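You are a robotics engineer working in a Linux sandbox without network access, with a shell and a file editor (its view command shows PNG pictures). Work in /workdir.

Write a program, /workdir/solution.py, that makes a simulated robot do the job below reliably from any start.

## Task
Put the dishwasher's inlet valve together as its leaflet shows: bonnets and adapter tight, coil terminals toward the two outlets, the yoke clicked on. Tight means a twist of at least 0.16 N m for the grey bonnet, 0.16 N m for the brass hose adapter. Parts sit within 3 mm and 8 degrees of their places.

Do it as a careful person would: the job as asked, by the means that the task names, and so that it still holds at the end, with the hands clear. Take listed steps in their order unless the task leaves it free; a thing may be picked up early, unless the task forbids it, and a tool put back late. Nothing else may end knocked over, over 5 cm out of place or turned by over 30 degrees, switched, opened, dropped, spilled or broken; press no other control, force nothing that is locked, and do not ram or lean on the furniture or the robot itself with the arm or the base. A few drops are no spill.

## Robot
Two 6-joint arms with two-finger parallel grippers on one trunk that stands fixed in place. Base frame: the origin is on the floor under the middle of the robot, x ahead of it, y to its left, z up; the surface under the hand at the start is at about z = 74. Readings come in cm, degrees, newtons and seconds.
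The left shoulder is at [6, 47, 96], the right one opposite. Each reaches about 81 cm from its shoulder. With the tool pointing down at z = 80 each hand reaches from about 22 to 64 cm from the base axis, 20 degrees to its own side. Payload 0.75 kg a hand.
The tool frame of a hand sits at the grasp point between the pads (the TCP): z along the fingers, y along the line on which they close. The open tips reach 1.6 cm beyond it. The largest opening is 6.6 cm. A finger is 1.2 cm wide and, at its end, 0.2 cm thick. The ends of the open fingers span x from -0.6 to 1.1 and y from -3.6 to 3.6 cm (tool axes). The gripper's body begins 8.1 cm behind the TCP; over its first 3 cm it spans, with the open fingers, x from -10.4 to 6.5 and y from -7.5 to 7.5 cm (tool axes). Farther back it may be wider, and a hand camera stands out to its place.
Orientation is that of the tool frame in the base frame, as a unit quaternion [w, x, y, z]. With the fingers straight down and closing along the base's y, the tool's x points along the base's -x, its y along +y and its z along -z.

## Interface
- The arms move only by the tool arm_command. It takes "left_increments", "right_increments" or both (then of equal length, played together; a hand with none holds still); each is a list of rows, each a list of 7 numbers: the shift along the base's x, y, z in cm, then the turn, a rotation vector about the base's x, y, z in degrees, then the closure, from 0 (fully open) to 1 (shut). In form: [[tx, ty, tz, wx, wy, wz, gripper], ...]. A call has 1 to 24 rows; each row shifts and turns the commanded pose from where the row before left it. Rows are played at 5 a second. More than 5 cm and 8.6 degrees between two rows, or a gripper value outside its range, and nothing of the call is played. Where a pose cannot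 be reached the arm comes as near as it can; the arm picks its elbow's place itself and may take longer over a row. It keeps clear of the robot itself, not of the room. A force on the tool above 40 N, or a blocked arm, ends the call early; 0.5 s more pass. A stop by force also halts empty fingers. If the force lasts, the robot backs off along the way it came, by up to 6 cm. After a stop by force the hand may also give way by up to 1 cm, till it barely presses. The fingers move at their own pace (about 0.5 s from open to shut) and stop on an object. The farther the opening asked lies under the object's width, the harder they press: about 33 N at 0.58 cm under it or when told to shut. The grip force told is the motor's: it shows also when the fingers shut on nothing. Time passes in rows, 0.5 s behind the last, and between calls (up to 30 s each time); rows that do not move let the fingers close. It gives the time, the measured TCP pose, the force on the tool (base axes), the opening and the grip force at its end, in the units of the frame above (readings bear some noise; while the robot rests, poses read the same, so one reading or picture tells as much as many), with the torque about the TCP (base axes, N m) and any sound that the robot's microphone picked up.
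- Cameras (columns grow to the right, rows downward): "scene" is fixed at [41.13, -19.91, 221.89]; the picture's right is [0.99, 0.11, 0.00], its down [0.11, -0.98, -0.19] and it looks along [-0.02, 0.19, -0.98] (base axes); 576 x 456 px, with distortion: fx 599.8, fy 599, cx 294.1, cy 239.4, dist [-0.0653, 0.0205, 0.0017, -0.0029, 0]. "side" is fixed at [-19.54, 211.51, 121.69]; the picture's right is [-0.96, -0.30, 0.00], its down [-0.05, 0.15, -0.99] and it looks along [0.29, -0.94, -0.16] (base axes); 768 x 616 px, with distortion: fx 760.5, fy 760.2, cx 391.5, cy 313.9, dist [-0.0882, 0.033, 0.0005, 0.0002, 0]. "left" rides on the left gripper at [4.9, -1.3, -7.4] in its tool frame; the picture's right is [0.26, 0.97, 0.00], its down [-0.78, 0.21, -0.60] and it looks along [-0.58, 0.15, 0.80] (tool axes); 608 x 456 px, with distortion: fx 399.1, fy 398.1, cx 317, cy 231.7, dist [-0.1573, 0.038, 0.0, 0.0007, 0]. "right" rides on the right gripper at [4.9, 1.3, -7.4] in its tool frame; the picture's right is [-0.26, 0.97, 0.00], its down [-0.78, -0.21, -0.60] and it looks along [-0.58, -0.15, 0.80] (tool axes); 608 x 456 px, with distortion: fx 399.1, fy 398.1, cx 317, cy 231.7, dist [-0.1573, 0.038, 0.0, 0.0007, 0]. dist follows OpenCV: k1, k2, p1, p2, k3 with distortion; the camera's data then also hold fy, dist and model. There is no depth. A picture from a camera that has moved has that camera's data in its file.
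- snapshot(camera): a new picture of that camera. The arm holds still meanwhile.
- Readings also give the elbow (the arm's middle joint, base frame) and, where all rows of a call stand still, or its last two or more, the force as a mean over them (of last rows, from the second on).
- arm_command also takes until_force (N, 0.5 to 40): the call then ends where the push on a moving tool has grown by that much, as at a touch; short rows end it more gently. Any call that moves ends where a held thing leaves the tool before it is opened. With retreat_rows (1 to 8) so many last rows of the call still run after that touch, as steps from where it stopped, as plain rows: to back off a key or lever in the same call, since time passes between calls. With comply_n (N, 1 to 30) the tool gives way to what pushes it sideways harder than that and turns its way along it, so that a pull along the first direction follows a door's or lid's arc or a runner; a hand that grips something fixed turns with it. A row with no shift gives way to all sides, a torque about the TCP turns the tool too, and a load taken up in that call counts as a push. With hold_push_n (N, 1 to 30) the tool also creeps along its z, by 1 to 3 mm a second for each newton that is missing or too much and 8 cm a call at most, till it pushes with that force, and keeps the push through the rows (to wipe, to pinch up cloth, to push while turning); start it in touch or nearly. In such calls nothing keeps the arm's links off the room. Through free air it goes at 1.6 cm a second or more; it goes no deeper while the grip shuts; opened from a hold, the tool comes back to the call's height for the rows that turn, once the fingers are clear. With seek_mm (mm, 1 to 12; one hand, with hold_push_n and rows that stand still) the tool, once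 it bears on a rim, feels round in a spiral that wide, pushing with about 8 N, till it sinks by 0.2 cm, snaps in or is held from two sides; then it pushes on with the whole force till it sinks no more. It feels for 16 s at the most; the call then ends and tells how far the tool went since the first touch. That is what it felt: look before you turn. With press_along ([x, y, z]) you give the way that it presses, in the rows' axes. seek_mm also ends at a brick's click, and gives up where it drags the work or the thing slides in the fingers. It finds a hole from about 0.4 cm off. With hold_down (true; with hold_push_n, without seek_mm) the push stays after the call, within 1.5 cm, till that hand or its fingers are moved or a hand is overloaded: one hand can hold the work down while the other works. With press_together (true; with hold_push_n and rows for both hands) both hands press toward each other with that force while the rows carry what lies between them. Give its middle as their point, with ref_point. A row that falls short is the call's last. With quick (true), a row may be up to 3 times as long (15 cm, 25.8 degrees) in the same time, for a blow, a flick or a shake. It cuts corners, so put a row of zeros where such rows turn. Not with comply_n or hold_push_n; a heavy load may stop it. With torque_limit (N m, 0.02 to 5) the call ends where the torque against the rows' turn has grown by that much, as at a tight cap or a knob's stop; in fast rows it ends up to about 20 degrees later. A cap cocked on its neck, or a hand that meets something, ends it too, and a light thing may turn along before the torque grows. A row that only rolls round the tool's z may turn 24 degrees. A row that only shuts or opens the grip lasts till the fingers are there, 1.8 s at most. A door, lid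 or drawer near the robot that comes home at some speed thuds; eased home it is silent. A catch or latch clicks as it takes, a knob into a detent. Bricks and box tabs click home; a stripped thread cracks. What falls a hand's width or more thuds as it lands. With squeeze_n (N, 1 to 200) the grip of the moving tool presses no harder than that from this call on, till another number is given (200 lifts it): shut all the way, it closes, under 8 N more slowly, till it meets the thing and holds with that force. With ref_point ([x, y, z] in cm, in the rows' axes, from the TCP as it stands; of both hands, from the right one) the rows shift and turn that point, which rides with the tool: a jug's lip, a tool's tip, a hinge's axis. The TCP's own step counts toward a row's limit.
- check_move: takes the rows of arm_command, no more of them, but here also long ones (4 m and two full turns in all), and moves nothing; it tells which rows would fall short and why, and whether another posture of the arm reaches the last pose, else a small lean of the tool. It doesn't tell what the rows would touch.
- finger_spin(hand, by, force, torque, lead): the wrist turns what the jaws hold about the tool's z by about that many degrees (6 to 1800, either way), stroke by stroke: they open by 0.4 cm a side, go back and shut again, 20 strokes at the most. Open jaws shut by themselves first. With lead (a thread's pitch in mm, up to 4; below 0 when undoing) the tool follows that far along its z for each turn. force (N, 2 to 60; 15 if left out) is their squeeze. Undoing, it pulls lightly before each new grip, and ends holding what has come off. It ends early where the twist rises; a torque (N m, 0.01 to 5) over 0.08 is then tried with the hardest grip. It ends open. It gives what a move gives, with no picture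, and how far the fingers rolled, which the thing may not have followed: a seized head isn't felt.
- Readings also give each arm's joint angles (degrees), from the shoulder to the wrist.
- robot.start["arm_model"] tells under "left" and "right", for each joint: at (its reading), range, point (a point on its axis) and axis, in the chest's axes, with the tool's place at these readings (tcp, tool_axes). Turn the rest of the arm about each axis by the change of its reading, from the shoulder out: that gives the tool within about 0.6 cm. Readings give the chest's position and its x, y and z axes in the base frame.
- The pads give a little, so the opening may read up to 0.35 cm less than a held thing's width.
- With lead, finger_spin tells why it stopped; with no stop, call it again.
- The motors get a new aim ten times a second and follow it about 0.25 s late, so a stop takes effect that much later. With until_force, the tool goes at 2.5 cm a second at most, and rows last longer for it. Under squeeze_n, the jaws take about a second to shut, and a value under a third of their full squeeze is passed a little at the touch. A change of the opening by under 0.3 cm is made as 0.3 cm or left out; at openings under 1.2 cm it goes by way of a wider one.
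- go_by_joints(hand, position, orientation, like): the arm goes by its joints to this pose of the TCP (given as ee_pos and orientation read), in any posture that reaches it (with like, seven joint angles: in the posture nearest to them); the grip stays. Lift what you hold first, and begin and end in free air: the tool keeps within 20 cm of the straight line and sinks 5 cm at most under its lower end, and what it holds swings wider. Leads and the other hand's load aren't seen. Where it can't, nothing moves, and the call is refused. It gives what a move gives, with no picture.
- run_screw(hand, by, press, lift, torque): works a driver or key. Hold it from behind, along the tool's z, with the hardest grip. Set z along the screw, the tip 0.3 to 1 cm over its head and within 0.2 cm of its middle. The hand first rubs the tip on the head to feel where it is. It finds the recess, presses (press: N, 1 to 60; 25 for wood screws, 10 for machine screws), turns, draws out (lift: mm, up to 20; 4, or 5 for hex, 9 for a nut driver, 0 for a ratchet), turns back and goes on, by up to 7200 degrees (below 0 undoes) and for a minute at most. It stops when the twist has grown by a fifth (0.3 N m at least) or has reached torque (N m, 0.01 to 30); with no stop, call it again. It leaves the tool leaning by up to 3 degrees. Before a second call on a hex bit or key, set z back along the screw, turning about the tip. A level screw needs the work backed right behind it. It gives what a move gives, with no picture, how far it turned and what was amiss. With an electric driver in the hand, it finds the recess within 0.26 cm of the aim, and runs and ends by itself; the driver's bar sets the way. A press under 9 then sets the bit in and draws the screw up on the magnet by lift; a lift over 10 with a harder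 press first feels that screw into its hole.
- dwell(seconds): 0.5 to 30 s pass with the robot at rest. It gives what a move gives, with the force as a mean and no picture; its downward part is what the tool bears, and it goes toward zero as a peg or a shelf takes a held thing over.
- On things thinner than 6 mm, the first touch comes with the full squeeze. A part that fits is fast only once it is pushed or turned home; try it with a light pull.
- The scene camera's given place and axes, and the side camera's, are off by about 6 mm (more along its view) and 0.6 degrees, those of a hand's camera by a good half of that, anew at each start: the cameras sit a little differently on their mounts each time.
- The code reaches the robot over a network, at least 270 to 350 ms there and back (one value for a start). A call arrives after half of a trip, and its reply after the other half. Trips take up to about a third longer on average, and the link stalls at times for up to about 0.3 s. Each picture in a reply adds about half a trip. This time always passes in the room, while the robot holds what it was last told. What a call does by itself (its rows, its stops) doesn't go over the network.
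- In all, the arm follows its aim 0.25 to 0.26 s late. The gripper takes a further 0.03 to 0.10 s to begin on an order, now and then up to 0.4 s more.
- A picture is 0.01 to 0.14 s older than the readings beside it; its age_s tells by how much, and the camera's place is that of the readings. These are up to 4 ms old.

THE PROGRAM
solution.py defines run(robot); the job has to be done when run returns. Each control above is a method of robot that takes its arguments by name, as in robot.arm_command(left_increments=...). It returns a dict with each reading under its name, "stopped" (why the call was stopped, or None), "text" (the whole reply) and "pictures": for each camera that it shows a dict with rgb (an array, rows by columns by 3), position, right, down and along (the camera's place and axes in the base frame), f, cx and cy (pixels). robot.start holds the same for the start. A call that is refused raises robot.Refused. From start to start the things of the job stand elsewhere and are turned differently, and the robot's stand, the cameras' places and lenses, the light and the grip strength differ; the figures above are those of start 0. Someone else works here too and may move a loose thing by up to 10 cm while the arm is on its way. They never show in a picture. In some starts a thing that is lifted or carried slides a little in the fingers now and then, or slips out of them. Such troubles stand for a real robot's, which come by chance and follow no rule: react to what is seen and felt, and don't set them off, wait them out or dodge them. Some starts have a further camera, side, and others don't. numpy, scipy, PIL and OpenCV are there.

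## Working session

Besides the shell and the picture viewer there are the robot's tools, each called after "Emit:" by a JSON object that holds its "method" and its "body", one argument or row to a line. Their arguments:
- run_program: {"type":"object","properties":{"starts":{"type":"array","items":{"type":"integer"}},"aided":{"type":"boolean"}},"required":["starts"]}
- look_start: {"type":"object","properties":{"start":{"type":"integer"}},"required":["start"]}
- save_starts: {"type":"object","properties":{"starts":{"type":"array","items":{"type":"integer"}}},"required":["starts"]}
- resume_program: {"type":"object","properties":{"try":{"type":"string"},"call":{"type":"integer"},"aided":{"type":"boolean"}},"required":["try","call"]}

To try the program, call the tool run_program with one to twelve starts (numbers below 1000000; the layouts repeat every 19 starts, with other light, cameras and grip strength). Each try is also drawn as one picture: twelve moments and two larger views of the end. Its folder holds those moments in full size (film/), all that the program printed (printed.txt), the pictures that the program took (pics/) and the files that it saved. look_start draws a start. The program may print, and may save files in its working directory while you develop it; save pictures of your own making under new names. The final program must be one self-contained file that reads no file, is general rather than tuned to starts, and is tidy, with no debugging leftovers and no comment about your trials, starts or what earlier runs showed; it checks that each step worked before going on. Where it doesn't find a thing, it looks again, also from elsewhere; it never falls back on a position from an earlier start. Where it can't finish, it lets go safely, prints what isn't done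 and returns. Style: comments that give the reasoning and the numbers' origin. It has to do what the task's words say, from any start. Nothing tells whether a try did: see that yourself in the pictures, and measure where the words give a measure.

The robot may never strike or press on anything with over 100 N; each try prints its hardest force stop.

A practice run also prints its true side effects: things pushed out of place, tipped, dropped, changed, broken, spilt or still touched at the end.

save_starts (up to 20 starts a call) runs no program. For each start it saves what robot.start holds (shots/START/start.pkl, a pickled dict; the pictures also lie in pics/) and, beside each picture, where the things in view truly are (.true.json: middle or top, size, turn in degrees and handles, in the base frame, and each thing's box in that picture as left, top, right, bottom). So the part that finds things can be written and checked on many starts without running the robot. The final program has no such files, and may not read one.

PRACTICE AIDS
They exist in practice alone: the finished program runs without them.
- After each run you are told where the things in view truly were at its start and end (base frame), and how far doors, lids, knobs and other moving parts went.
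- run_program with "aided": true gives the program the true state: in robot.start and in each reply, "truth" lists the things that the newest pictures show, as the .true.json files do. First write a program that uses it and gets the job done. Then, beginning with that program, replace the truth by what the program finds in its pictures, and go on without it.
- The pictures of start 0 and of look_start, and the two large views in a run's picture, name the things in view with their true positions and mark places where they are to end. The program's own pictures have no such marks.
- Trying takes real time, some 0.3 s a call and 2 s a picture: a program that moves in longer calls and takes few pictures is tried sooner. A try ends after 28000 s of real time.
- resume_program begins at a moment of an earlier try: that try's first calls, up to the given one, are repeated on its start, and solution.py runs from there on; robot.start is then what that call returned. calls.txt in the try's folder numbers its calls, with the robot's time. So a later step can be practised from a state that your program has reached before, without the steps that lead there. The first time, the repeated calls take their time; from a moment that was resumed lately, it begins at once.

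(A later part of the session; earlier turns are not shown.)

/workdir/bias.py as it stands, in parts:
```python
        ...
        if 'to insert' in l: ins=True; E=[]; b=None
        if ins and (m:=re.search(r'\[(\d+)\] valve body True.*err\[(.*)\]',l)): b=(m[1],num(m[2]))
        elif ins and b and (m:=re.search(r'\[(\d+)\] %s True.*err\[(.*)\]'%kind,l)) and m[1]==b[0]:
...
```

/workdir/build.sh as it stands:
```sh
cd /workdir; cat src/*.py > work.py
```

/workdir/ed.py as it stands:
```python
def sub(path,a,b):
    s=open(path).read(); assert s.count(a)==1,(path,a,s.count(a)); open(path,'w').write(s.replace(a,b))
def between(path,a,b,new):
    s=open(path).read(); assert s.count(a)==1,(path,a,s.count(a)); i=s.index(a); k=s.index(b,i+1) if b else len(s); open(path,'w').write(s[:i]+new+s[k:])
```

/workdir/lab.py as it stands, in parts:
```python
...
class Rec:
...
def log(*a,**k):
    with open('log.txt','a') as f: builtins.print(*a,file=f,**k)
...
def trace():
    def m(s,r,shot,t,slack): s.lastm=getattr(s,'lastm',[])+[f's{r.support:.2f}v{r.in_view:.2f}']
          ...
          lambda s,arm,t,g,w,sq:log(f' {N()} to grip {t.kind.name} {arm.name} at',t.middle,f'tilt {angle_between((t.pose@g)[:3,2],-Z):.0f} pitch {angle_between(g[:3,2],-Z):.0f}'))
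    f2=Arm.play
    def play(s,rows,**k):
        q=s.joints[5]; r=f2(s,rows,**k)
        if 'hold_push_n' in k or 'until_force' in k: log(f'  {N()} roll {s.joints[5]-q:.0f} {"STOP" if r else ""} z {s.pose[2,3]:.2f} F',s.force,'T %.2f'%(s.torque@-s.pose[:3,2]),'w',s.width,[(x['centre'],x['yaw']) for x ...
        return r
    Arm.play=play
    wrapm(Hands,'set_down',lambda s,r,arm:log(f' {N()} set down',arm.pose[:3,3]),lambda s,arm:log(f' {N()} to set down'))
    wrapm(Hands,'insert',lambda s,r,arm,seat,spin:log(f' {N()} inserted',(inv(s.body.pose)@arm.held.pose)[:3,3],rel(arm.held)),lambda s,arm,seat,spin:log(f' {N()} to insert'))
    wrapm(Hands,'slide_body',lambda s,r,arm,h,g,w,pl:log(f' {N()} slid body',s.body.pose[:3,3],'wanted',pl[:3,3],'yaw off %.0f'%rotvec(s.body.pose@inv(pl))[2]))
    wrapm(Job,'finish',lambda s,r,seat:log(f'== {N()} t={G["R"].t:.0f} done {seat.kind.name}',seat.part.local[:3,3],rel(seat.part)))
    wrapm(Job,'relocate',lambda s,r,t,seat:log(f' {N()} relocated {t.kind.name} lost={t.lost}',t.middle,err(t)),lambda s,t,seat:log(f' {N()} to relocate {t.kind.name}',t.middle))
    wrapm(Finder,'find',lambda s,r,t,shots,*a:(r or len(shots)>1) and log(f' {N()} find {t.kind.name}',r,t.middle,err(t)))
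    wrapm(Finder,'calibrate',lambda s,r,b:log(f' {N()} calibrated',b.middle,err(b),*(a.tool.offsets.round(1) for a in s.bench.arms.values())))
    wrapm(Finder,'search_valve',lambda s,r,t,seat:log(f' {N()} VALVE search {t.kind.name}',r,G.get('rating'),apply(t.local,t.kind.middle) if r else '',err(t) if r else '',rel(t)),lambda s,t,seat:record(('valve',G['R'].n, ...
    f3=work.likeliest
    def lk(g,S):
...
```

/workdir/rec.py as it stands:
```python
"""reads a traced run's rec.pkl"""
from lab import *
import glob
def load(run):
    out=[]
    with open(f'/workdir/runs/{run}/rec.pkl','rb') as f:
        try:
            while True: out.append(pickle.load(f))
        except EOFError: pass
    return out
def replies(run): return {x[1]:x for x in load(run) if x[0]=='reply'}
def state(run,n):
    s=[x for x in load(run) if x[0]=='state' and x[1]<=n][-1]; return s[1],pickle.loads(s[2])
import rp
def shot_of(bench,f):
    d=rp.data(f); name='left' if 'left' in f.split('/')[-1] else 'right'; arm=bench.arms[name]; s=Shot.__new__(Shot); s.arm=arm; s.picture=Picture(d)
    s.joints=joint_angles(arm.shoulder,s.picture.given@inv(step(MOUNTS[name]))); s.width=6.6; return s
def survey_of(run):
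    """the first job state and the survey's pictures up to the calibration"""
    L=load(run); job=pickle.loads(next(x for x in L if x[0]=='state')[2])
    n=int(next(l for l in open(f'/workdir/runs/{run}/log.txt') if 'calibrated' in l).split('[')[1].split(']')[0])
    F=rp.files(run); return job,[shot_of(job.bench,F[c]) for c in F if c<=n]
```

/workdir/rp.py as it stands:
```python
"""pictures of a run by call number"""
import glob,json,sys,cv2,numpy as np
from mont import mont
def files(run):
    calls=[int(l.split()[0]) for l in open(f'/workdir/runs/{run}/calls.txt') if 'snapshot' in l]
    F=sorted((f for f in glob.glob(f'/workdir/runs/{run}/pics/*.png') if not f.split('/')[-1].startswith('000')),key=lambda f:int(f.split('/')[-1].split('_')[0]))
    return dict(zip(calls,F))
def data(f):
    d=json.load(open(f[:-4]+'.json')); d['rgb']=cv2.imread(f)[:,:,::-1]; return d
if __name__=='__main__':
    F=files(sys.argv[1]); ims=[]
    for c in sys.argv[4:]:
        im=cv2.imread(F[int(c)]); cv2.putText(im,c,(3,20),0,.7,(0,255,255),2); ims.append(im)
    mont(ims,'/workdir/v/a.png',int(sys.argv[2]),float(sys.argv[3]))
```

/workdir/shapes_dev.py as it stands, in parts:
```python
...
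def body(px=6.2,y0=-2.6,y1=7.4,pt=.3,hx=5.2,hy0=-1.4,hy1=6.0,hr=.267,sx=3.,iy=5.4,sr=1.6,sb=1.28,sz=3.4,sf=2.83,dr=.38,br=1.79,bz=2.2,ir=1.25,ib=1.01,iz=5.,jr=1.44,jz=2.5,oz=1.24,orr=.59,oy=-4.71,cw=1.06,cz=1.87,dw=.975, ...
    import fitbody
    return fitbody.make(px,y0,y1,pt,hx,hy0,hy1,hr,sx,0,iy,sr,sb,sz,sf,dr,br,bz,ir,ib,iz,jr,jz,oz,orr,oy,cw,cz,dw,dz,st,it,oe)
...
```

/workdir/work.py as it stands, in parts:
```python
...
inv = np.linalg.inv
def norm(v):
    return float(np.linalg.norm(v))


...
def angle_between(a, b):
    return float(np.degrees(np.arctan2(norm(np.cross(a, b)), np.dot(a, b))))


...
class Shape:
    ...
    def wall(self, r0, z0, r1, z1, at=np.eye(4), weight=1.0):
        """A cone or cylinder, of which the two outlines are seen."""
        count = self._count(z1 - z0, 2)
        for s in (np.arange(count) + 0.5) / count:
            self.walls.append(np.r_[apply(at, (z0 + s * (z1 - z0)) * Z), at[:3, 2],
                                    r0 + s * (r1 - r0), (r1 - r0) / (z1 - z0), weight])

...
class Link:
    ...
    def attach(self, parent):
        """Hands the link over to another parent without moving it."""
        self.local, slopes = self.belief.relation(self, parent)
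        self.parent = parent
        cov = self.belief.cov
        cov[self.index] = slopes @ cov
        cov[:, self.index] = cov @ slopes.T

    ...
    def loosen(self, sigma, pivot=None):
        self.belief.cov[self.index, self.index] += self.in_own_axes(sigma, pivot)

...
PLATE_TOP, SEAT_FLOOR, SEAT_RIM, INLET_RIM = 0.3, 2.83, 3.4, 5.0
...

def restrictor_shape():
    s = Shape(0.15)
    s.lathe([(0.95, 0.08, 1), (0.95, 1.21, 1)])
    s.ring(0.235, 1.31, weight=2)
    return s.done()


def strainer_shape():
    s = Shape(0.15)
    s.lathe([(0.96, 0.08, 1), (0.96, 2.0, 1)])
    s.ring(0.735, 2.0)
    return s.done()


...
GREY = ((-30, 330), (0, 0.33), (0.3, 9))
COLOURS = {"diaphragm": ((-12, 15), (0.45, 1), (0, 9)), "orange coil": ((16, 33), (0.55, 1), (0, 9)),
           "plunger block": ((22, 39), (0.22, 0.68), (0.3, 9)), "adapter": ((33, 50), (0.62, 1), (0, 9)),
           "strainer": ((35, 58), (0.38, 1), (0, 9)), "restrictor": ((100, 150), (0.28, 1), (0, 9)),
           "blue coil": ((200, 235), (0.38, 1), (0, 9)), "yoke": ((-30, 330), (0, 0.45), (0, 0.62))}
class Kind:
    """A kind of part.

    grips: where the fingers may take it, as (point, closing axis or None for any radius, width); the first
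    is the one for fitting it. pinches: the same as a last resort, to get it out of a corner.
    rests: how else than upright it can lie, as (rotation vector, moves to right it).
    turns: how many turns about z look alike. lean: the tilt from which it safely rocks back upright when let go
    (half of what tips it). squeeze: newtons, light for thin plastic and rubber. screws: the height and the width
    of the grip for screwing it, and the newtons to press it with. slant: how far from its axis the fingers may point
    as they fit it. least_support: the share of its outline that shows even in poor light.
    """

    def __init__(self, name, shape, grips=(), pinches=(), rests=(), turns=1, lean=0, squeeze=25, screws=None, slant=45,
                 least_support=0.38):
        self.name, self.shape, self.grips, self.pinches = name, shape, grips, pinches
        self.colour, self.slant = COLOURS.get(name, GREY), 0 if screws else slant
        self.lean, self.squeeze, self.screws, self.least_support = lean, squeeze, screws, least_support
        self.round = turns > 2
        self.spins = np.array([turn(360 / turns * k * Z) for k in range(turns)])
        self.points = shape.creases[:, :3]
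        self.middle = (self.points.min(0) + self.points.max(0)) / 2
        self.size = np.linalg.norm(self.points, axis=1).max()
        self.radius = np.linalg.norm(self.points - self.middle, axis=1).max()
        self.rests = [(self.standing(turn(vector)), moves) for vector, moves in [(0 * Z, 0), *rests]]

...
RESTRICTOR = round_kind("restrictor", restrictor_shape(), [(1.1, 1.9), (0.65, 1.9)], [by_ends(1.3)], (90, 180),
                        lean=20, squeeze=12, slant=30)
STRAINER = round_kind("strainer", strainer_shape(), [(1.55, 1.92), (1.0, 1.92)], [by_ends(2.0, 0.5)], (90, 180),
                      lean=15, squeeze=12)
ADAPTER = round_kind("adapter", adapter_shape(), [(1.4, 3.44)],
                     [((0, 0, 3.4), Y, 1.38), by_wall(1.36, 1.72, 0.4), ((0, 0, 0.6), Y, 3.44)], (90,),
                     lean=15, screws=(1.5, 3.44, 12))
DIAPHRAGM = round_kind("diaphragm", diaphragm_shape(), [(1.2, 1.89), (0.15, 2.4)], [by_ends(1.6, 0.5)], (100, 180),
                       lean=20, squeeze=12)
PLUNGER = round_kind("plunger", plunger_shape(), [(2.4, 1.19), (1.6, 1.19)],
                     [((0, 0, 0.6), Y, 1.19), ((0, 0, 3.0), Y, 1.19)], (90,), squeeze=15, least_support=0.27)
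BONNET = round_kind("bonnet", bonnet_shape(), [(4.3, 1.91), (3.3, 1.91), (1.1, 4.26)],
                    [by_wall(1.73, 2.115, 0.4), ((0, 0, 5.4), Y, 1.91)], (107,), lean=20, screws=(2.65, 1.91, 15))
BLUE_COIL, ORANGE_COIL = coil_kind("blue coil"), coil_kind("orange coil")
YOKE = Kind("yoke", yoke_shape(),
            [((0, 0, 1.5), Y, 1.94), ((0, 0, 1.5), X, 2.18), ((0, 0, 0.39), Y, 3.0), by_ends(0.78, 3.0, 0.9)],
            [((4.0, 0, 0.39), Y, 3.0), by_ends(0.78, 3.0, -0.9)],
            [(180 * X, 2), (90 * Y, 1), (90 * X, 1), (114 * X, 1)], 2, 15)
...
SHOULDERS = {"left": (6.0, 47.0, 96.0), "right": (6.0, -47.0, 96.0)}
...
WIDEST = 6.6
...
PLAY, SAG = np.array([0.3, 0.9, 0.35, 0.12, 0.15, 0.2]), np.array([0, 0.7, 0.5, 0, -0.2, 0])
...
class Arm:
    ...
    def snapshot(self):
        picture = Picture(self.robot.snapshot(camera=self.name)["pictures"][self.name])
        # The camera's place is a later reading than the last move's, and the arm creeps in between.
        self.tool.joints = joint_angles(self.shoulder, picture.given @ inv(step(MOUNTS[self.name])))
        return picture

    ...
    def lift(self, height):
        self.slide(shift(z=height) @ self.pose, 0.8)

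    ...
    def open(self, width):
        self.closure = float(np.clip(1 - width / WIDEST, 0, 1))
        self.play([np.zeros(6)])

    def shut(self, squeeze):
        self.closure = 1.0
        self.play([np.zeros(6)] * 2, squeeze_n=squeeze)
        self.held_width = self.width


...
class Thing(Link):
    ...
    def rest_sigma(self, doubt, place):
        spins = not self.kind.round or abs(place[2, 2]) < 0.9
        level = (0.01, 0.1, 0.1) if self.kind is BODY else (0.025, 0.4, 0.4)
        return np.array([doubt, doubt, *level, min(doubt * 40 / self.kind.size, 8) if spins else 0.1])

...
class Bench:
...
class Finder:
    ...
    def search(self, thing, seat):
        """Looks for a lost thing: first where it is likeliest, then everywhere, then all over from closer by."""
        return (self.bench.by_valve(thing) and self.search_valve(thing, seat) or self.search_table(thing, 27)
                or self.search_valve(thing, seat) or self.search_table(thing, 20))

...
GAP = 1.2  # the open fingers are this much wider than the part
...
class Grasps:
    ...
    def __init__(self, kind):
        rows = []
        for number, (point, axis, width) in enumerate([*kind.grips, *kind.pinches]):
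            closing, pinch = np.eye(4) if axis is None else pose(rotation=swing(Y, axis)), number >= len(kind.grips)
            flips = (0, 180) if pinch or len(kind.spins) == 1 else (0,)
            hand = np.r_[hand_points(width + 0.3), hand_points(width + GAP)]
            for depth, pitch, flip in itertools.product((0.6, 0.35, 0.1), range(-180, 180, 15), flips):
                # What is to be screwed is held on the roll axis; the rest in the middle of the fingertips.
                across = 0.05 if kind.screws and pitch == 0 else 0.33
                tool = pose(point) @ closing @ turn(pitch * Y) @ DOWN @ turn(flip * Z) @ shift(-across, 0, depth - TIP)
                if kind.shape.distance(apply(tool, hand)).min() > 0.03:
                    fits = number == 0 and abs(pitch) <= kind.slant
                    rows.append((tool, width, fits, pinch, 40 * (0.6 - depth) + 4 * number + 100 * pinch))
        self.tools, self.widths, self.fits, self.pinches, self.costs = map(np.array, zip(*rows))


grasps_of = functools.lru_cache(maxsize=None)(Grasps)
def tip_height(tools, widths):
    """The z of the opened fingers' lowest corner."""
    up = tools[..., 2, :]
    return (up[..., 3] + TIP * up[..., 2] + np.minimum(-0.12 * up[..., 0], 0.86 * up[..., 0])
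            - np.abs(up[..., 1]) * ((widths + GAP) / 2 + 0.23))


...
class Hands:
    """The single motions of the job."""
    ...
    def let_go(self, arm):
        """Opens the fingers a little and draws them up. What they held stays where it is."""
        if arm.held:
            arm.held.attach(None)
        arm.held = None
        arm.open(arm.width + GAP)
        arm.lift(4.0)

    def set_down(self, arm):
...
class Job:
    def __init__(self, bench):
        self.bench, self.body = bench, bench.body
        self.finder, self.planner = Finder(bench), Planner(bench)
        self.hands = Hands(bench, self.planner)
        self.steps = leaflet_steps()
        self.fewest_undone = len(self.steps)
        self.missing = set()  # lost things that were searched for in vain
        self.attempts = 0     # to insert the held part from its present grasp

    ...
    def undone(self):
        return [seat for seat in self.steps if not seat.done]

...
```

```bash
cd /workdir && diff /tmp/src_bak5/j_job.py src/j_job.py | cut -c1-150; diff /tmp/src_bak5/g_bench.py src/g_bench.py | cut -c1-150 | head -60; for f in a_geom b_vision c_belief d_kin; do diff /tmp/src_bak5/$f.py src/$f.py | cut -c1-150| head -30; done
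```

```text
9a10,21
> def likeliest_centre(struck):
>     """Where a seat is likeliest to be, from where it is seen, once a part has struck its rim at some places.
> 
>     The pictures are good to about 0.6 mm, and a part finds its way in from about 0.8 mm off.
>     """
>     spots = np.mgrid[-10:11, -10:11].reshape(2, -1).T * 0.02
>     odds = np.exp(-np.sum(spots ** 2, 1) / (2 * 0.06 ** 2))
>     for place in struck:
>         odds *= 1 - np.exp(-(np.linalg.norm(spots - place, axis=1) / 0.08) ** 4)
>     return spots[odds.argmax()]
> 
> 
41c53,54
<         return next((height for height in np.arange(0.8, 5, 0.4) if self.bench.gap(points + height * Z, [held]) > 0.7), 5)
---
>         clear = (height for height in np.arange(0.8, 5, 0.4) if self.bench.gap(points + height * Z, [held]) > 0.7)
>         return next(clear, 5)
67,68c80,82
<             # A round part's own turn is arbitrary: from here on its y is the closing axis, as in the grasps.
<             part.local = part.local @ turn((heading(grasp[:3, 1]) - 90) * Z)
---
>             # A round part's own turn is arbitrary: from here on its y runs across the fingers, as in the grasps.
>             spin = turn((heading(grasp[:3, 1] if abs(grasp[2, 1]) < 0.5 else grasp[:3, 0]) - 90) * Z)
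>             part.local, grasp = part.local @ spin, inv(spin) @ grasp
73c87
<         self.centre_in_hand(arm, part, apply(grasp, PAD) * (0, 0, 1))
---
>         self.centre_in_hand(arm, part, apply(grasp, PAD))
98c112,116
<         _, stance, rest = self.planner.place_option(arm, part, inv(part.local), width, *self.planner.spots(part))
---
>         hold = (arm, part, inv(part.local), width, *self.planner.spots(part))
>         _, stance, rest = self.planner.place_option(*hold)
>         if stance is None:
>             part.lost = True  # there is no telling how it will come to rest
>             _, stance, rest = self.planner.place_option(*hold, as_held=True)
108c126,129
<         self.descend(arm, goal, gate, 0.2, part)
---
>         try:
>             self.descend(arm, goal, gate, 0.2, part)
>         except Touch:
>             part.lost = True  # it hangs lower than it seemed, and is on the table already
116a138,143
>     def put_down_here(self, arm):
>         """Lowers the held part till it touches what is under it, and lets it go."""
>         height = apply(arm.held.pose, arm.held.kind.points)[:, 2].min() - TABLE
>         arm.play([np.r_[0, 0, -0.4, 0, 0, 0]] * (int(height / 0.4) + 1), until_force=10)
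>         self.let_go(arm)
> 
130c157
<         part, body, screws = arm.held, self.body, seat.kind.screws
---
>         part, body, screws, struck = arm.held, self.body, seat.kind.screws, []
133c160
<             return body.pose @ shift(*seat.at, height) @ spin @ inv(part.local)
---
>             return body.pose @ shift(*(seat.at + likeliest_centre(struck)), height) @ spin @ inv(part.local)
144c171
<         for _ in range(3):
---
>         while len(struck) < 4:
148c175,176
<             if part.pose[2, 3] - body.pose[2, 3] < seat.mouth - 0.13:
---
>             place = (inv(body.pose) @ part.pose)[:3, 3]
>             if place[2] < seat.mouth - 0.13:
149a178
>             struck.append(place[:2] - seat.at)
9c9,10
< ANY_LEAFLET = (leaflet_shape(200), shift(54, 0, TABLE))  # it stands behind the parts, at the edge of the reach
---
> LEAFLET_NEAREST = 54.0   # x; it stands behind the parts, at the edge of the reach
> ANY_LEAFLET = (leaflet_shape(200), shift(LEAFLET_NEAREST, 0, TABLE))
23a25,29
>     def lodge(self, body, place):
>         """Declares the thing to be in or on the valve, at a place in the body's frame."""
>         self.parent, self.lost, self.seen = body, False, False
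>         self.reset(body, place, self.slack())
> 
120a127,129
>     def by_valve(self, thing):
>         return norm((thing.middle - self.body.middle)[:2]) < 10
> 
154,156c163,164
<     def look(self, arm, *focus):
<         """Takes a picture and corrects the places of some things by it; each has to be about where it should."""
<         shot = Shot(arm)
---
>     def expect(self, shot, *focus):
>         """Corrects the places of some things by a picture; each has to be about where it should."""
161a170,172
>     def look(self, arm, *focus):
>         self.expect(Shot(arm), *focus)
> 
201c212,213
<                    >= min(2.0, *(gap - 0.2 + 0.3 * norm(tool[:2, 3] - end[:2]) for end, gap in ends)) for tool in tools):
---
>                    >= min(2.0, *(gap - 0.2 + 0.3 * norm(tool[:2, 3] - end[:2]) for end, gap in ends))
>                    for tool in tools):
158a159,163
> def direction_bins(normals):
>     """Which of a picture's eight edge maps each normal belongs to."""
>     return np.round(np.arctan2(normals[..., 1], normals[..., 0]) * 8 / np.pi).astype(int) % 8
> 
> 
255,257c260,262
<         maps = [cv2.dilate(cv2.warpAffine(m, crop, tuple(size), flags=cv2.INTER_NEAREST), np.ones((2 * stride - 1,) * 2))
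<                 for m in self.edge_maps()]
<         bins = np.round(np.arctan2(normals[:, 1], normals[:, 0]) * 8 / np.pi).astype(int) % 8
---
>         pen = np.ones((2 * stride - 1,) * 2)
>         maps = [cv2.dilate(cv2.warpAffine(edges, crop, tuple(size), flags=cv2.INTER_NEAREST), pen)
>                 for edges in self.edge_maps()]
259c264
<         for (u, v), k, weight in zip(pixels - low, bins, weights):
---
>         for (u, v), k, weight in zip(pixels - low, direction_bins(normals), weights):
```

```bash
cd /workdir && cat > tips.py <<'E'
"""how low the fingertips were (by belief) on each diaphragm that was let go in its seat"""
from rec import *
import re
for run in sys.argv[1:]:
    L=load(run); R={x[1]:x for x in L if x[0]=='reply'}
    for x in L:
        if x[0]!='state': continue
        job=pickle.loads(x[2]); arm=job.bench.carrier
        if arm and arm.held.kind is DIAPHRAGM and job.undone[0].kind is DIAPHRAGM:
            g=inv(arm.held.local)
            print(run,x[1],arm.name,'pitch %.0f'%angle_between(g[:3,2],-Z),'low tip %.2f'%tip_height(g,arm.width-GAP),'w',arm.width,'across %.2f'%(arm.held.local@(0,0,.8,1))[0])
E
python3 tips.py $(cd runs; ls -d 043_*)
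```

```text
043_start14 394 left pitch 0 low tip 0.91 w 1.85 across 0.21
043_start14 425 left pitch 0 low tip 0.81 w 1.85 across 0.36
043_start19 285 left pitch 0 low tip 0.95 w 1.78 across 0.31
043_start19 309 left pitch 0 low tip 0.89 w 1.85 across 0.28
043_start21 323 left pitch 0 low tip 0.73 w 1.84 across 0.27
043_start21 349 left pitch 0 low tip 0.88 w 1.81 across 0.22
043_start23 402 left pitch 0 low tip 0.80 w 1.77 across 0.16
043_start23 435 left pitch 0 low tip 0.89 w 1.77 across 0.33
043_start23 479 left pitch 0 low tip 0.77 w 1.77 across 0.18
043_start24 298 left pitch 0 low tip 0.85 w 1.84 across 0.41
043_start24 328 right pitch 15 low tip 0.45 w 1.81 across 0.37
043_start25 404 left pitch 15 low tip 0.44 w 1.84 across 0.40
043_start25 443 left pitch 30 low tip 0.55 w 1.84 across 0.08
043_start26 333 left pitch 0 low tip 0.86 w 1.83 across 0.21
043_start26 365 left pitch 45 low tip 0.49 w 1.83 across -0.03
043_start27 363 left pitch 0 low tip 0.84 w 1.77 across 0.29
043_start27 388 left pitch 0 low tip 0.54 w 1.85 across 0.15
043_start28 388 left pitch 0 low tip 0.75 w 1.83 across 0.30
043_start28 417 left pitch 0 low tip 0.97 w 1.77 across 0.31
043_start29 293 left pitch 1 low tip 0.97 w 1.76 across 0.31
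043_start29 316 left pitch 15 low tip 0.50 w 1.85 across 0.53
043_start30 319 left pitch 1 low tip 0.94 w 1.79 across 0.18
043_start30 344 left pitch 15 low tip 0.54 w 1.83 across 0.31
043_start31 373 left pitch 1 low tip 0.76 w 1.82 across 0.29
043_start31 397 left pitch 15 low tip 0.32 w 1.86 across 0.23
```

```bash
cd /workdir && python3 - <<'E'
from ed import sub
sub('src/e_parts.py','''    as they fit it. least_support: the share of its outline that shows even in poor light.
''','''    as they fit it. sunk: how deep it sits in a bore in which the fingertips couldn't open.
    least_support: the share of its outline that shows even in poor light.
''')
sub('src/e_parts.py','''                 least_support=0.38):
''','''                 sunk=0.0, least_support=0.38):
''')
sub('src/e_parts.py','''        self.colour, self.slant = COLOURS.get(name, GREY), 0 if screws else slant
''','''        self.colour, self.slant, self.sunk = COLOURS.get(name, GREY), 0 if screws else slant, sunk
''')
sub('src/e_parts.py','''                       lean=20, squeeze=12)
PLUNGER''','''                       lean=20, squeeze=12, sunk=SEAT_RIM - SEAT_FLOOR)
PLUNGER''')
sub('src/i_plan.py','''fits = number == 0 and abs(pitch) <= kind.slant
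''','''fits = number == 0 and abs(pitch) <= kind.slant and tip_height(tool, width) > kind.sunk
''')
sub('src/j_job.py','''        if arm.held:
            arm.held.attach(None)
        arm.held = None
        arm.open(arm.width + GAP)
        arm.lift(4.0)
''','''        width = min(arm.width + GAP, WIDEST)
        for _ in range(5):
            arm.open(width)
            if arm.width > width - GAP / 2:
                break
            # Fingertips that went down into a bore jam as they open, and would lift the valve by its wall.
            arm.shut(12)
            arm.lift(0.25)
        if arm.held:
            arm.held.attach(None)
        arm.held = None
        arm.lift(4.0)
''')
E
sh build.sh; python3 - <<'E'
from work import *
for k in (RESTRICTOR,STRAINER,DIAPHRAGM,PLUNGER,ADAPTER,BONNET,BLUE_COIL,YOKE):
    g=grasps_of(k)
    print(k.name,sorted({(round(angle_between(t[:3,2],-Z)*np.sign(t[0,2])),round(float(tip_height(t,w)),2)) for t,w,f in zip(g.tools,g.widths,g.fits) if f}))
E
cat > strikes.py <<'E'
"""strikes per insertion, by the hand's lean and reach"""
from rec import *
import re,collections
rows=[]
for run in sys.argv[1:]:
    try: R=replies(run)
    except Exception: continue
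    cur=None; kind=None
    for l in open(f'runs/{run}/log.txt'):
        if 'gripped' in l: m=re.search(r'gripped (.*) (left|right) tilt (\d+) pitch (\d+)',l); kind,arm,pitch=m[1],m[2],int(m[4])
        elif 'to insert' in l: cur=[]
        elif cur is not None and re.search(r'\] down ',l): cur.append(l)
        elif cur is not None and ('inserted' in l or 'Setback' in l):
            if cur:
                n=int(re.search(r'\[(\d+)\]',cur[-1])[1]); p=R[n][4].get(arm+'_ee_pos') or R[n-1][4][arm+'_ee_pos']
                reach=norm(np.array(p[:2])-SHOULDERS[arm][:2])
                rows.append((kind,pitch,reach,len(cur)-1-(kind=='bonnet'),'inserted' in l,run,n))
            cur=None
for kind in sorted({r[0] for r in rows}):
    for lo,hi in ((0,7),(7,22),(22,60)):
        s=[r for r in rows if r[0]==kind and lo<=r[1]<hi]
        if s: print(kind,f'pitch {lo}-{hi}',len(s),'strikes/ins %.2f'%np.mean([r[3] for r in s]),'failed',sum(not r[4] for r in s),'reach %.0f'%np.mean([r[2] for r in s]))
for lo,hi in ((0,42),(42,48),(48,54),(54,60),(60,80)):
    s=[r for r in rows if lo<=r[2]<hi and r[0] in('diaphragm','plunger','restrictor','strainer')]
    if s: print('reach',lo,hi,len(s),'%.2f'%np.mean([r[3] for r in s]))
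E
python3 strikes.py $(cd runs; ls -d 039_* 043_* 044_*)
```

```text
restrictor [(-30, 0.36), (-30, 0.57), (-30, 0.79), (-15, 0.4), (-15, 0.65), (-15, 0.89), (0, 0.5), (0, 0.75), (0, 1.0), (15, 0.38), (15, 0.62), (15, 0.87), (30, 0.32), (30, 0.53), (30, 0.75)]
strainer [(-45, 0.81), (-45, 0.98), (-45, 1.16), (-30, 0.81), (-30, 1.02), (-30, 1.24), (-15, 0.85), (-15, 1.1), (-15, 1.34), (0, 0.95), (0, 1.2), (0, 1.45), (15, 0.83), (15, 1.07), (15, 1.32), (30, 0.77), (30, 0.98), (30, 1.2), (45, 0.75), (45, 0.93), (45, 1.1)]
diaphragm [(-45, 0.63), (-45, 0.81), (-30, 0.67), (-30, 0.89), (-15, 0.75), (-15, 0.99), (0, 0.6), (0, 0.85), (0, 1.1), (15, 0.72), (15, 0.97), (30, 0.63), (30, 0.85), (45, 0.58), (45, 0.75)]
plunger [(-45, 1.66), (-45, 1.83), (-45, 2.01), (-30, 1.66), (-30, 1.87), (-30, 2.09), (-15, 1.7), (-15, 1.95), (-15, 2.19), (0, 1.8), (0, 2.05), (0, 2.3), (15, 1.68), (15, 1.92), (15, 2.17), (30, 1.62), (30, 1.83), (30, 2.05), (45, 1.6), (45, 1.78), (45, 1.95)]
adapter [(0, 0.8), (0, 1.05), (0, 1.3)]
bonnet [(0, 3.7), (0, 3.95), (0, 4.2)]
blue coil [(-45, 1.2), (-45, 1.26), (-45, 1.38), (-45, 1.43), (-45, 1.55), (-45, 1.61), (-30, 1.22), (-30, 1.26), (-30, 1.43), (-30, 1.47), (-30, 1.65), (-30, 1.69), (-15, 1.28), (-15, 1.3), (-15, 1.52), (-15, 1.55), (-15, 1.77), (-15, 1.79), (0, 1.4), (0, 1.65), (0, 1.9), (15, 1.28), (15, 1.3), (15, 1.52), (15, 1.55), (15, 1.77), (15, 1.79), (30, 1.22), (30, 1.26), (30, 1.43), (30, 1.47), (30, 1.65), (30, 1.69), (45, 1.2), (45, 1.26), (45, 1.38), (45, 1.43), (45, 1.55), (45, 1.61)]
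yoke [(-45, 0.93), (-45, 1.11), (-30, 0.97), (-30, 1.19), (-15, 0.8), (-15, 1.05), (-15, 1.29), (0, 0.9), (0, 1.15), (0, 1.4), (15, 1.02), (15, 1.27), (30, 0.93), (30, 1.15), (45, 0.88), (45, 1.05)]
adapter pitch 0-7 33 strikes/ins 0.00 failed 0 reach 51
blue coil pitch 0-7 10 strikes/ins 0.00 failed 0 reach 50
blue coil pitch 7-22 10 strikes/ins 0.00 failed 0 reach 54
blue coil pitch 22-60 5 strikes/ins 0.00 failed 0 reach 60
bonnet pitch 0-7 58 strikes/ins 0.33 failed 5 reach 49
diaphragm pitch 0-7 54 strikes/ins 0.00 failed 3 reach 50
diaphragm pitch 7-22 11 strikes/ins 0.00 failed 0 reach 54
diaphragm pitch 22-60 7 strikes/ins 0.43 failed 1 reach 56
orange coil pitch 0-7 21 strikes/ins 0.00 failed 0 reach 50
orange coil pitch 22-60 3 strikes/ins 0.00 failed 0 reach 47
plunger pitch 0-7 49 strikes/ins 0.00 failed 2 reach 50
plunger pitch 7-22 7 strikes/ins 0.00 failed 0 reach 56
plunger pitch 22-60 14 strikes/ins 0.07 failed 1 reach 57
restrictor pitch 0-7 24 strikes/ins 0.00 failed 1 reach 53
restrictor pitch 7-22 6 strikes/ins 0.00 failed 0 reach 52
restrictor pitch 22-60 9 strikes/ins 0.00 failed 3 reach 61
strainer pitch 0-7 18 strikes/ins 0.06 failed 1 reach 52
strainer pitch 7-22 12 strikes/ins 0.00 failed 0 reach 54
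strainer pitch 22-60 6 strikes/ins 0.00 failed 0 reach 57
yoke pitch 0-7 9 strikes/ins 0.00 failed 0 reach 51
yoke pitch 7-22 5 strikes/ins 0.00 failed 0 reach 51
yoke pitch 22-60 10 strikes/ins 0.00 failed 0 reach 61
reach 0 42 1 0.00
reach 42 48 45 0.00
reach 48 54 123 0.04
reach 54 60 22 0.00
reach 60 80 26 0.00
```

```bash
cd /workdir && cat > solution.py <<'E'
from work import *
def run(robot):
    def show(tag):
        T = robot.snapshot(camera="left").get("truth") or []
        print(tag, arm.reply["t"], arm.reply["left_ee_pos"], arm.width, [(x["centre"], x["tilt"]) for x in T if "body" in x["name"] or "diaph" in x["name"] and x["centre"][0] > 37])
    bench = Bench(robot); arm = bench.arms["left"]; arm.closure = 1.0
    # as after a stroke: the command lies under the reading by the friction
    arm.command = arm.joints + arm.bias + PLAY * np.array([0, 1, -1, 0, 1, 0]) * 0
    arm.command = None
    f = arm.open
    def opened(w): f(w); show("open")
    arm.open = opened
    hands = Hands(bench, None)
    hands.let_go(arm)
    show("end")
E
```

```text
(no output)
```

Emit:
{"method": "resume_program", "body": {
  "try": "045_start46",
  "call": 389,
  "aided": true
}}

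```text
start 46: the program crashed; ended at 1167 s after 0 calls; force stops 0; side effects: diaphragm0 is still touched; picture: runs/048_start46/film.png
truly, at the start (base frame, cm): inlet valve body middle [51.2, 8.7, 76.5], turned 4.0 degrees; red diaphragm middle [60.6, 31.8, 74.8], turned 97.0 degrees; steel plunger middle [33.9, 27.2, 76.0], turned -24.0 degrees; blue coil middle [35.7, -16.5, 75.5], turned -55.0 degrees; red diaphragm middle [48.8, 19.7, 74.8], turned -27.0 degrees; steel plunger middle [28.1, 14.6, 76.0], turned 43.0 degrees; orange coil middle [53.4, -10.5, 75.5], turned 126.0 degrees; green flow restrictor middle [38.6, 17.1, 74.6], turned -140.0 degrees; yellow strainer middle [38.7, -10.7, 75.0], turned 111.0 degrees; grey bonnet middle [58.6, 24.9, 75.7], turned 97.0 degrees; grey bonnet middle [50.8, 27.1, 75.7], turned -161.0 degrees; black yoke middle [54.6, -18.8, 75.0], turned -30.0 degrees; brass hose adapter middle [38.6, -5.5, 75.9], turned 14.0 degrees; brown starter box inner wall middle [41.1, -26.8, 74.1], turned to 0.0 degrees (shut 90.0, open 0.0); brown starter box wall top middle [41.1, -29.3, 74.1], turned to -0.0 degrees (shut 90.0, open 0.0); brown starter box front wall middle [41.1, -31.9, 74.1], turned to -0.0 degrees (shut 90.0, open 0.0)
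truly, at the end (base frame, cm): inlet valve body middle [36.4, 7.5, 76.5], turned 2.0 degrees; red diaphragm middle [39.4, 6.2, 77.6], turned 57.0 degrees; steel plunger middle [33.9, 27.2, 76.0], turned -24.0 degrees; blue coil middle [35.7, -16.5, 75.5], turned -55.0 degrees; red diaphragm middle [33.5, 6.1, 77.6], turned -53.0 degrees; steel plunger middle [28.1, 14.6, 76.0], turned 43.0 degrees; orange coil middle [53.4, -10.5, 75.5], turned 126.0 degrees; grey bonnet middle [58.6, 24.9, 75.7], turned 97.0 degrees; grey bonnet middle [50.8, 27.1, 75.7], turned -161.0 degrees; black yoke middle [54.6, -18.8, 75.0], turned -30.0 degrees; brass hose adapter middle [36.3, 11.5, 79.9], turned 169.0 degrees; plunger block middle [44.4, 27.1, 74.8], turned -93.0 degrees; brown starter box right back ear middle [29.7, -50.7, 74.1], turned to 0.0 degrees (shut 90.0, open 0.0); brown starter box right lid wing middle [30.7, -59.9, 74.1], turned to 0.0 degrees (shut 90.0, open 0.0); brown starter box back wall middle [41.1, -50.8, 74.1], turned to -0.0 degrees (shut 90.0, open 0.0); brown starter box right side middle [29.7, -41.3, 74.1], turned to 0.0 degrees (shut 90.0, open 0.0)
truly, parts that move: brown starter box inner wall turns from 90 (shut) to 0 (open) degrees: 0 at the start, 0 to 0 on the way, 0 at the end; brown starter box wall top turns from 90 (shut) to 0 (open) degrees: -0 at the start, -0 to -0 on the way, -0 at the end; brown starter box front wall turns from 90 (shut) to 0 (open) degrees: -0 at the start, -0 to -0 on the way, -0 at the end; brown starter box right back ear turns from 90 (shut) to 0 (open) degrees: 0 at the start, 0 to 0 on the way, 0 at the end; brown starter box right lid wing turns from 90 (shut) to 0 (open) degrees: 0 at the start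, 0 to 0 on the way, 0 at the end; brown starter box back wall turns from 90 (shut) to 0 (open) degrees: -0 at the start, -0 to -0 on the way, -0 at the end; brown starter box right side turns from 90 (shut) to 0 (open) degrees: 0 at the start, 0 to 0 on the way, 0 at the end
Traceback (most recent call last):
  File "solution.py", line 1, in <module>
    from work import *
ModuleNotFoundError: No module named 'work'
```

```bash
cd /workdir && cat dev_solution.py && sed -n 80,140p lab.py && (echo "import sys; sys.path.insert(0,'/workdir')"; cat solution.py) > /tmp/s.py && cp /tmp/s.py solution.py
```

```text
import os; os.environ['OPENBLAS_NUM_THREADS']='1'
import sys; sys.path.insert(0,'/workdir')
from lab import main as run
    wrapm(Finder,'calibrate',lambda s,r,b:log(f' {N()} calibrated',b.middle,err(b),*(a.tool.offsets.round(1) for a in s.bench.arms.values())))
    wrapm(Finder,'search_valve',lambda s,r,t,seat:log(f' {N()} VALVE search {t.kind.name}',r,G.get('rating'),apply(t.local,t.kind.middle) if r else '',err(t) if r else '',rel(t)),lambda s,t,seat:record(('valve',G['R'].n,pickle.dumps((s,t,seat)))))
    f3=work.likeliest
    def lk(g,S):
        r=f3(g,S); G['rating']=round(float(r[0]),2); return r
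    work.likeliest=lk
    wrapm(Job,'advance',None,lambda s,seat:record(('state',G['R'].n,pickle.dumps(s))))
    wrapm(Arm,'shut',lambda s,r,sq:log(f'  {N()} shut',s.width))
    def pr(*a):
        log('!!',N(),*a); builtins.print(N(),*a)
    work.print=pr
def keep(shot,t,tag):
    """saves a picture with the believed outline"""
    im=shot.picture.rgb[:,:,::-1].copy(); b=G['bench']
    _,_,uv,_,_=shot.picture.outline(t.shape,inv(shot.camera)@t.pose,shot.in_front(b.solids(t)))
    for u in uv: cv2.circle(im,tuple(np.round(u).astype(int).tolist()),1,(255,0,255),-1)
    cv2.imwrite(f'{tag}_{G["R"].n}_{t.kind.name.replace(" ","_")}.png',im)
def inject(robot,count):
    """lets parts slip over the valve"""
    rng=np.random.default_rng(int(abs(robot.start['left_ee_pos'][0]*1e4+robot.start['right_ee_pos'][1]*100)))
    w=np.array([1,1,2,.7,.7,.7,.7,2,2,2,2,2.5]); chosen=set(rng.choice(12,count,False,w/w.sum()).tolist()); A={}
    steps=leaflet_steps()
    def before(s,arm,seat,spin):
        k=next(i for i,x in enumerate(steps) if x.kind is seat.kind and x.at==seat.at)
        A.clear()
        if k in chosen: chosen.discard(k); A.update(left=1 if rng.random()<.6 else int(rng.integers(2,4)),at=apply(s.body.pose,(*seat.at,0)))
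    wrapm(Hands,'insert',lambda *a:A.clear(),before)
    f=Arm.send
    def send(s,commands):
        if A and s.held:
            A['left']-=1
            if A['left']==0:
                d=np.array([norm((apply(s.tool.frames(q)[-1]@s.held.local,s.held.kind.middle)-A['at'])[:2]) for q in commands]); A.clear()
                near=np.flatnonzero(d<7); near=near[:max(1,len(near)-2)]; k=int(rng.choice(near)) if len(near) else len(d)-1
                f(s,list(commands[:k+1]))
                for c in (max(0,1-(s.width+.5)/6.6),)*2+(1,): s.robot.arm_command(**{s.name+'_increments':[[0]*6+[float(c)]]})
                log('!!',N(),'INJECTED',s.held.kind.name,'d %.1f'%d[k],'height %.1f'%(s.held.middle[2]-74))
                s.play([np.zeros(6)]); return f(s,list(commands[k:]))
        return f(s,commands)
    Arm.send=send
def faulty(robot): inject(robot,4); main(robot)
def main(robot):
    cv2.setNumThreads(1); trace(); R=Rec(robot); record(('start',0,{k:v for k,v in robot.start.items() if k!='pictures'})); t0=time.process_time()
    try: work.run(R)
    except Exception: log(traceback.format_exc()); builtins.print(traceback.format_exc()[-900:])
    builtins.print('calls',R.n,'pics',R.pics,'t',R.t,'cpu %.0f'%(time.process_time()-t0),'MB',__import__('resource').getrusage(0).ru_maxrss//1024)
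```

Emit:
{"method": "resume_program", "body": {
  "try": "045_start46",
  "call": 389,
  "aided": true
}}

```text
start 46: the program ran to its end; ended at 1184 s after 9 calls; force stops 0; side effects: none; picture: runs/049_start46/film.png
truly, at the start (base frame, cm): inlet valve body middle [51.2, 8.7, 76.5], turned 4.0 degrees; red diaphragm middle [60.6, 31.8, 74.8], turned 97.0 degrees; steel plunger middle [33.9, 27.2, 76.0], turned -24.0 degrees; blue coil middle [35.7, -16.5, 75.5], turned -55.0 degrees; red diaphragm middle [48.8, 19.7, 74.8], turned -27.0 degrees; steel plunger middle [28.1, 14.6, 76.0], turned 43.0 degrees; orange coil middle [53.4, -10.5, 75.5], turned 126.0 degrees; green flow restrictor middle [38.6, 17.1, 74.6], turned -140.0 degrees; yellow strainer middle [38.7, -10.7, 75.0], turned 111.0 degrees; grey bonnet middle [58.6, 24.9, 75.7], turned 97.0 degrees; grey bonnet middle [50.8, 27.1, 75.7], turned -161.0 degrees; black yoke middle [54.6, -18.8, 75.0], turned -30.0 degrees; brass hose adapter middle [38.6, -5.5, 75.9], turned 14.0 degrees; brown starter box inner wall middle [41.1, -26.8, 74.1], turned to 0.0 degrees (shut 90.0, open 0.0); brown starter box wall top middle [41.1, -29.3, 74.1], turned to -0.0 degrees (shut 90.0, open 0.0); brown starter box front wall middle [41.1, -31.9, 74.1], turned to -0.0 degrees (shut 90.0, open 0.0)
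truly, at the end (base frame, cm): inlet valve body middle [36.0, 8.2, 76.5], turned 3.0 degrees; red diaphragm middle [39.0, 7.1, 77.6], turned 58.0 degrees; steel plunger middle [33.9, 27.2, 76.0], turned -24.0 degrees; blue coil middle [35.7, -16.5, 75.5], turned -55.0 degrees; red diaphragm middle [33.0, 6.8, 77.6], turned -52.0 degrees; steel plunger middle [28.1, 14.6, 76.0], turned 43.0 degrees; orange coil middle [53.4, -10.5, 75.5], turned 126.0 degrees; grey bonnet middle [58.6, 24.9, 75.7], turned 97.0 degrees; grey bonnet middle [50.8, 27.1, 75.7], turned -161.0 degrees; black yoke middle [54.6, -18.8, 75.0], turned -30.0 degrees; brass hose adapter middle [35.8, 12.3, 79.9], turned 170.0 degrees; plunger block middle [44.4, 27.1, 74.8], turned -93.0 degrees; brown starter box right back ear middle [29.7, -50.7, 74.1], turned to 0.0 degrees (shut 90.0, open 0.0); brown starter box right lid wing middle [30.7, -59.9, 74.1], turned to 0.0 degrees (shut 90.0, open 0.0); brown starter box back wall middle [41.1, -50.8, 74.1], turned to -0.0 degrees (shut 90.0, open 0.0); brown starter box right side middle [29.7, -41.3, 74.1], turned to 0.0 degrees (shut 90.0, open 0.0)
truly, parts that move: brown starter box inner wall turns from 90 (shut) to 0 (open) degrees: 0 at the start, 0 to 0 on the way, 0 at the end; brown starter box wall top turns from 90 (shut) to 0 (open) degrees: -0 at the start, -0 to -0 on the way, -0 at the end; brown starter box front wall turns from 90 (shut) to 0 (open) degrees: -0 at the start, -0 to -0 on the way, -0 at the end; brown starter box right back ear turns from 90 (shut) to 0 (open) degrees: 0 at the start, 0 to 0 on the way, 0 at the end; brown starter box right lid wing turns from 90 (shut) to 0 (open) degrees: 0 at the start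, 0 to 0 on the way, 0 at the end; brown starter box back wall turns from 90 (shut) to 0 (open) degrees: -0 at the start, -0 to -0 on the way, -0 at the end; brown starter box right side turns from 90 (shut) to 0 (open) degrees: 0 at the start, 0 to 0 on the way, 0 at the end
open 1173.0 [39.4, 5.8, 79.22] 1.98 [([36.4, 7.5, 76.5], 0), ([39.4, 6.2, 77.6], 0)]
open 1180.7 [39.38, 5.81, 79.59] 3.04 [([36.0, 8.2, 76.5], 0), ([39.0, 7.1, 77.6], 0)]
end 1183.7 [39.14, 6.0, 83.16] 3.04 [([36.0, 8.2, 76.5], 0), ([39.0, 7.1, 77.6], 0)]
```

```bash
cd /workdir && python3 - <<'E'
from ed import sub
sub('src/j_job.py','''            arm.shut(12)
            arm.lift(0.25)
''','''            arm.shut(DIAPHRAGM.squeeze)
            arm.lift(0.25)
            self.body.loosen(self.body.rest_sigma(0.5, self.body.local))
''')
E
sh build.sh && cp dev_solution.py solution.py
```

```text
(no output)
```

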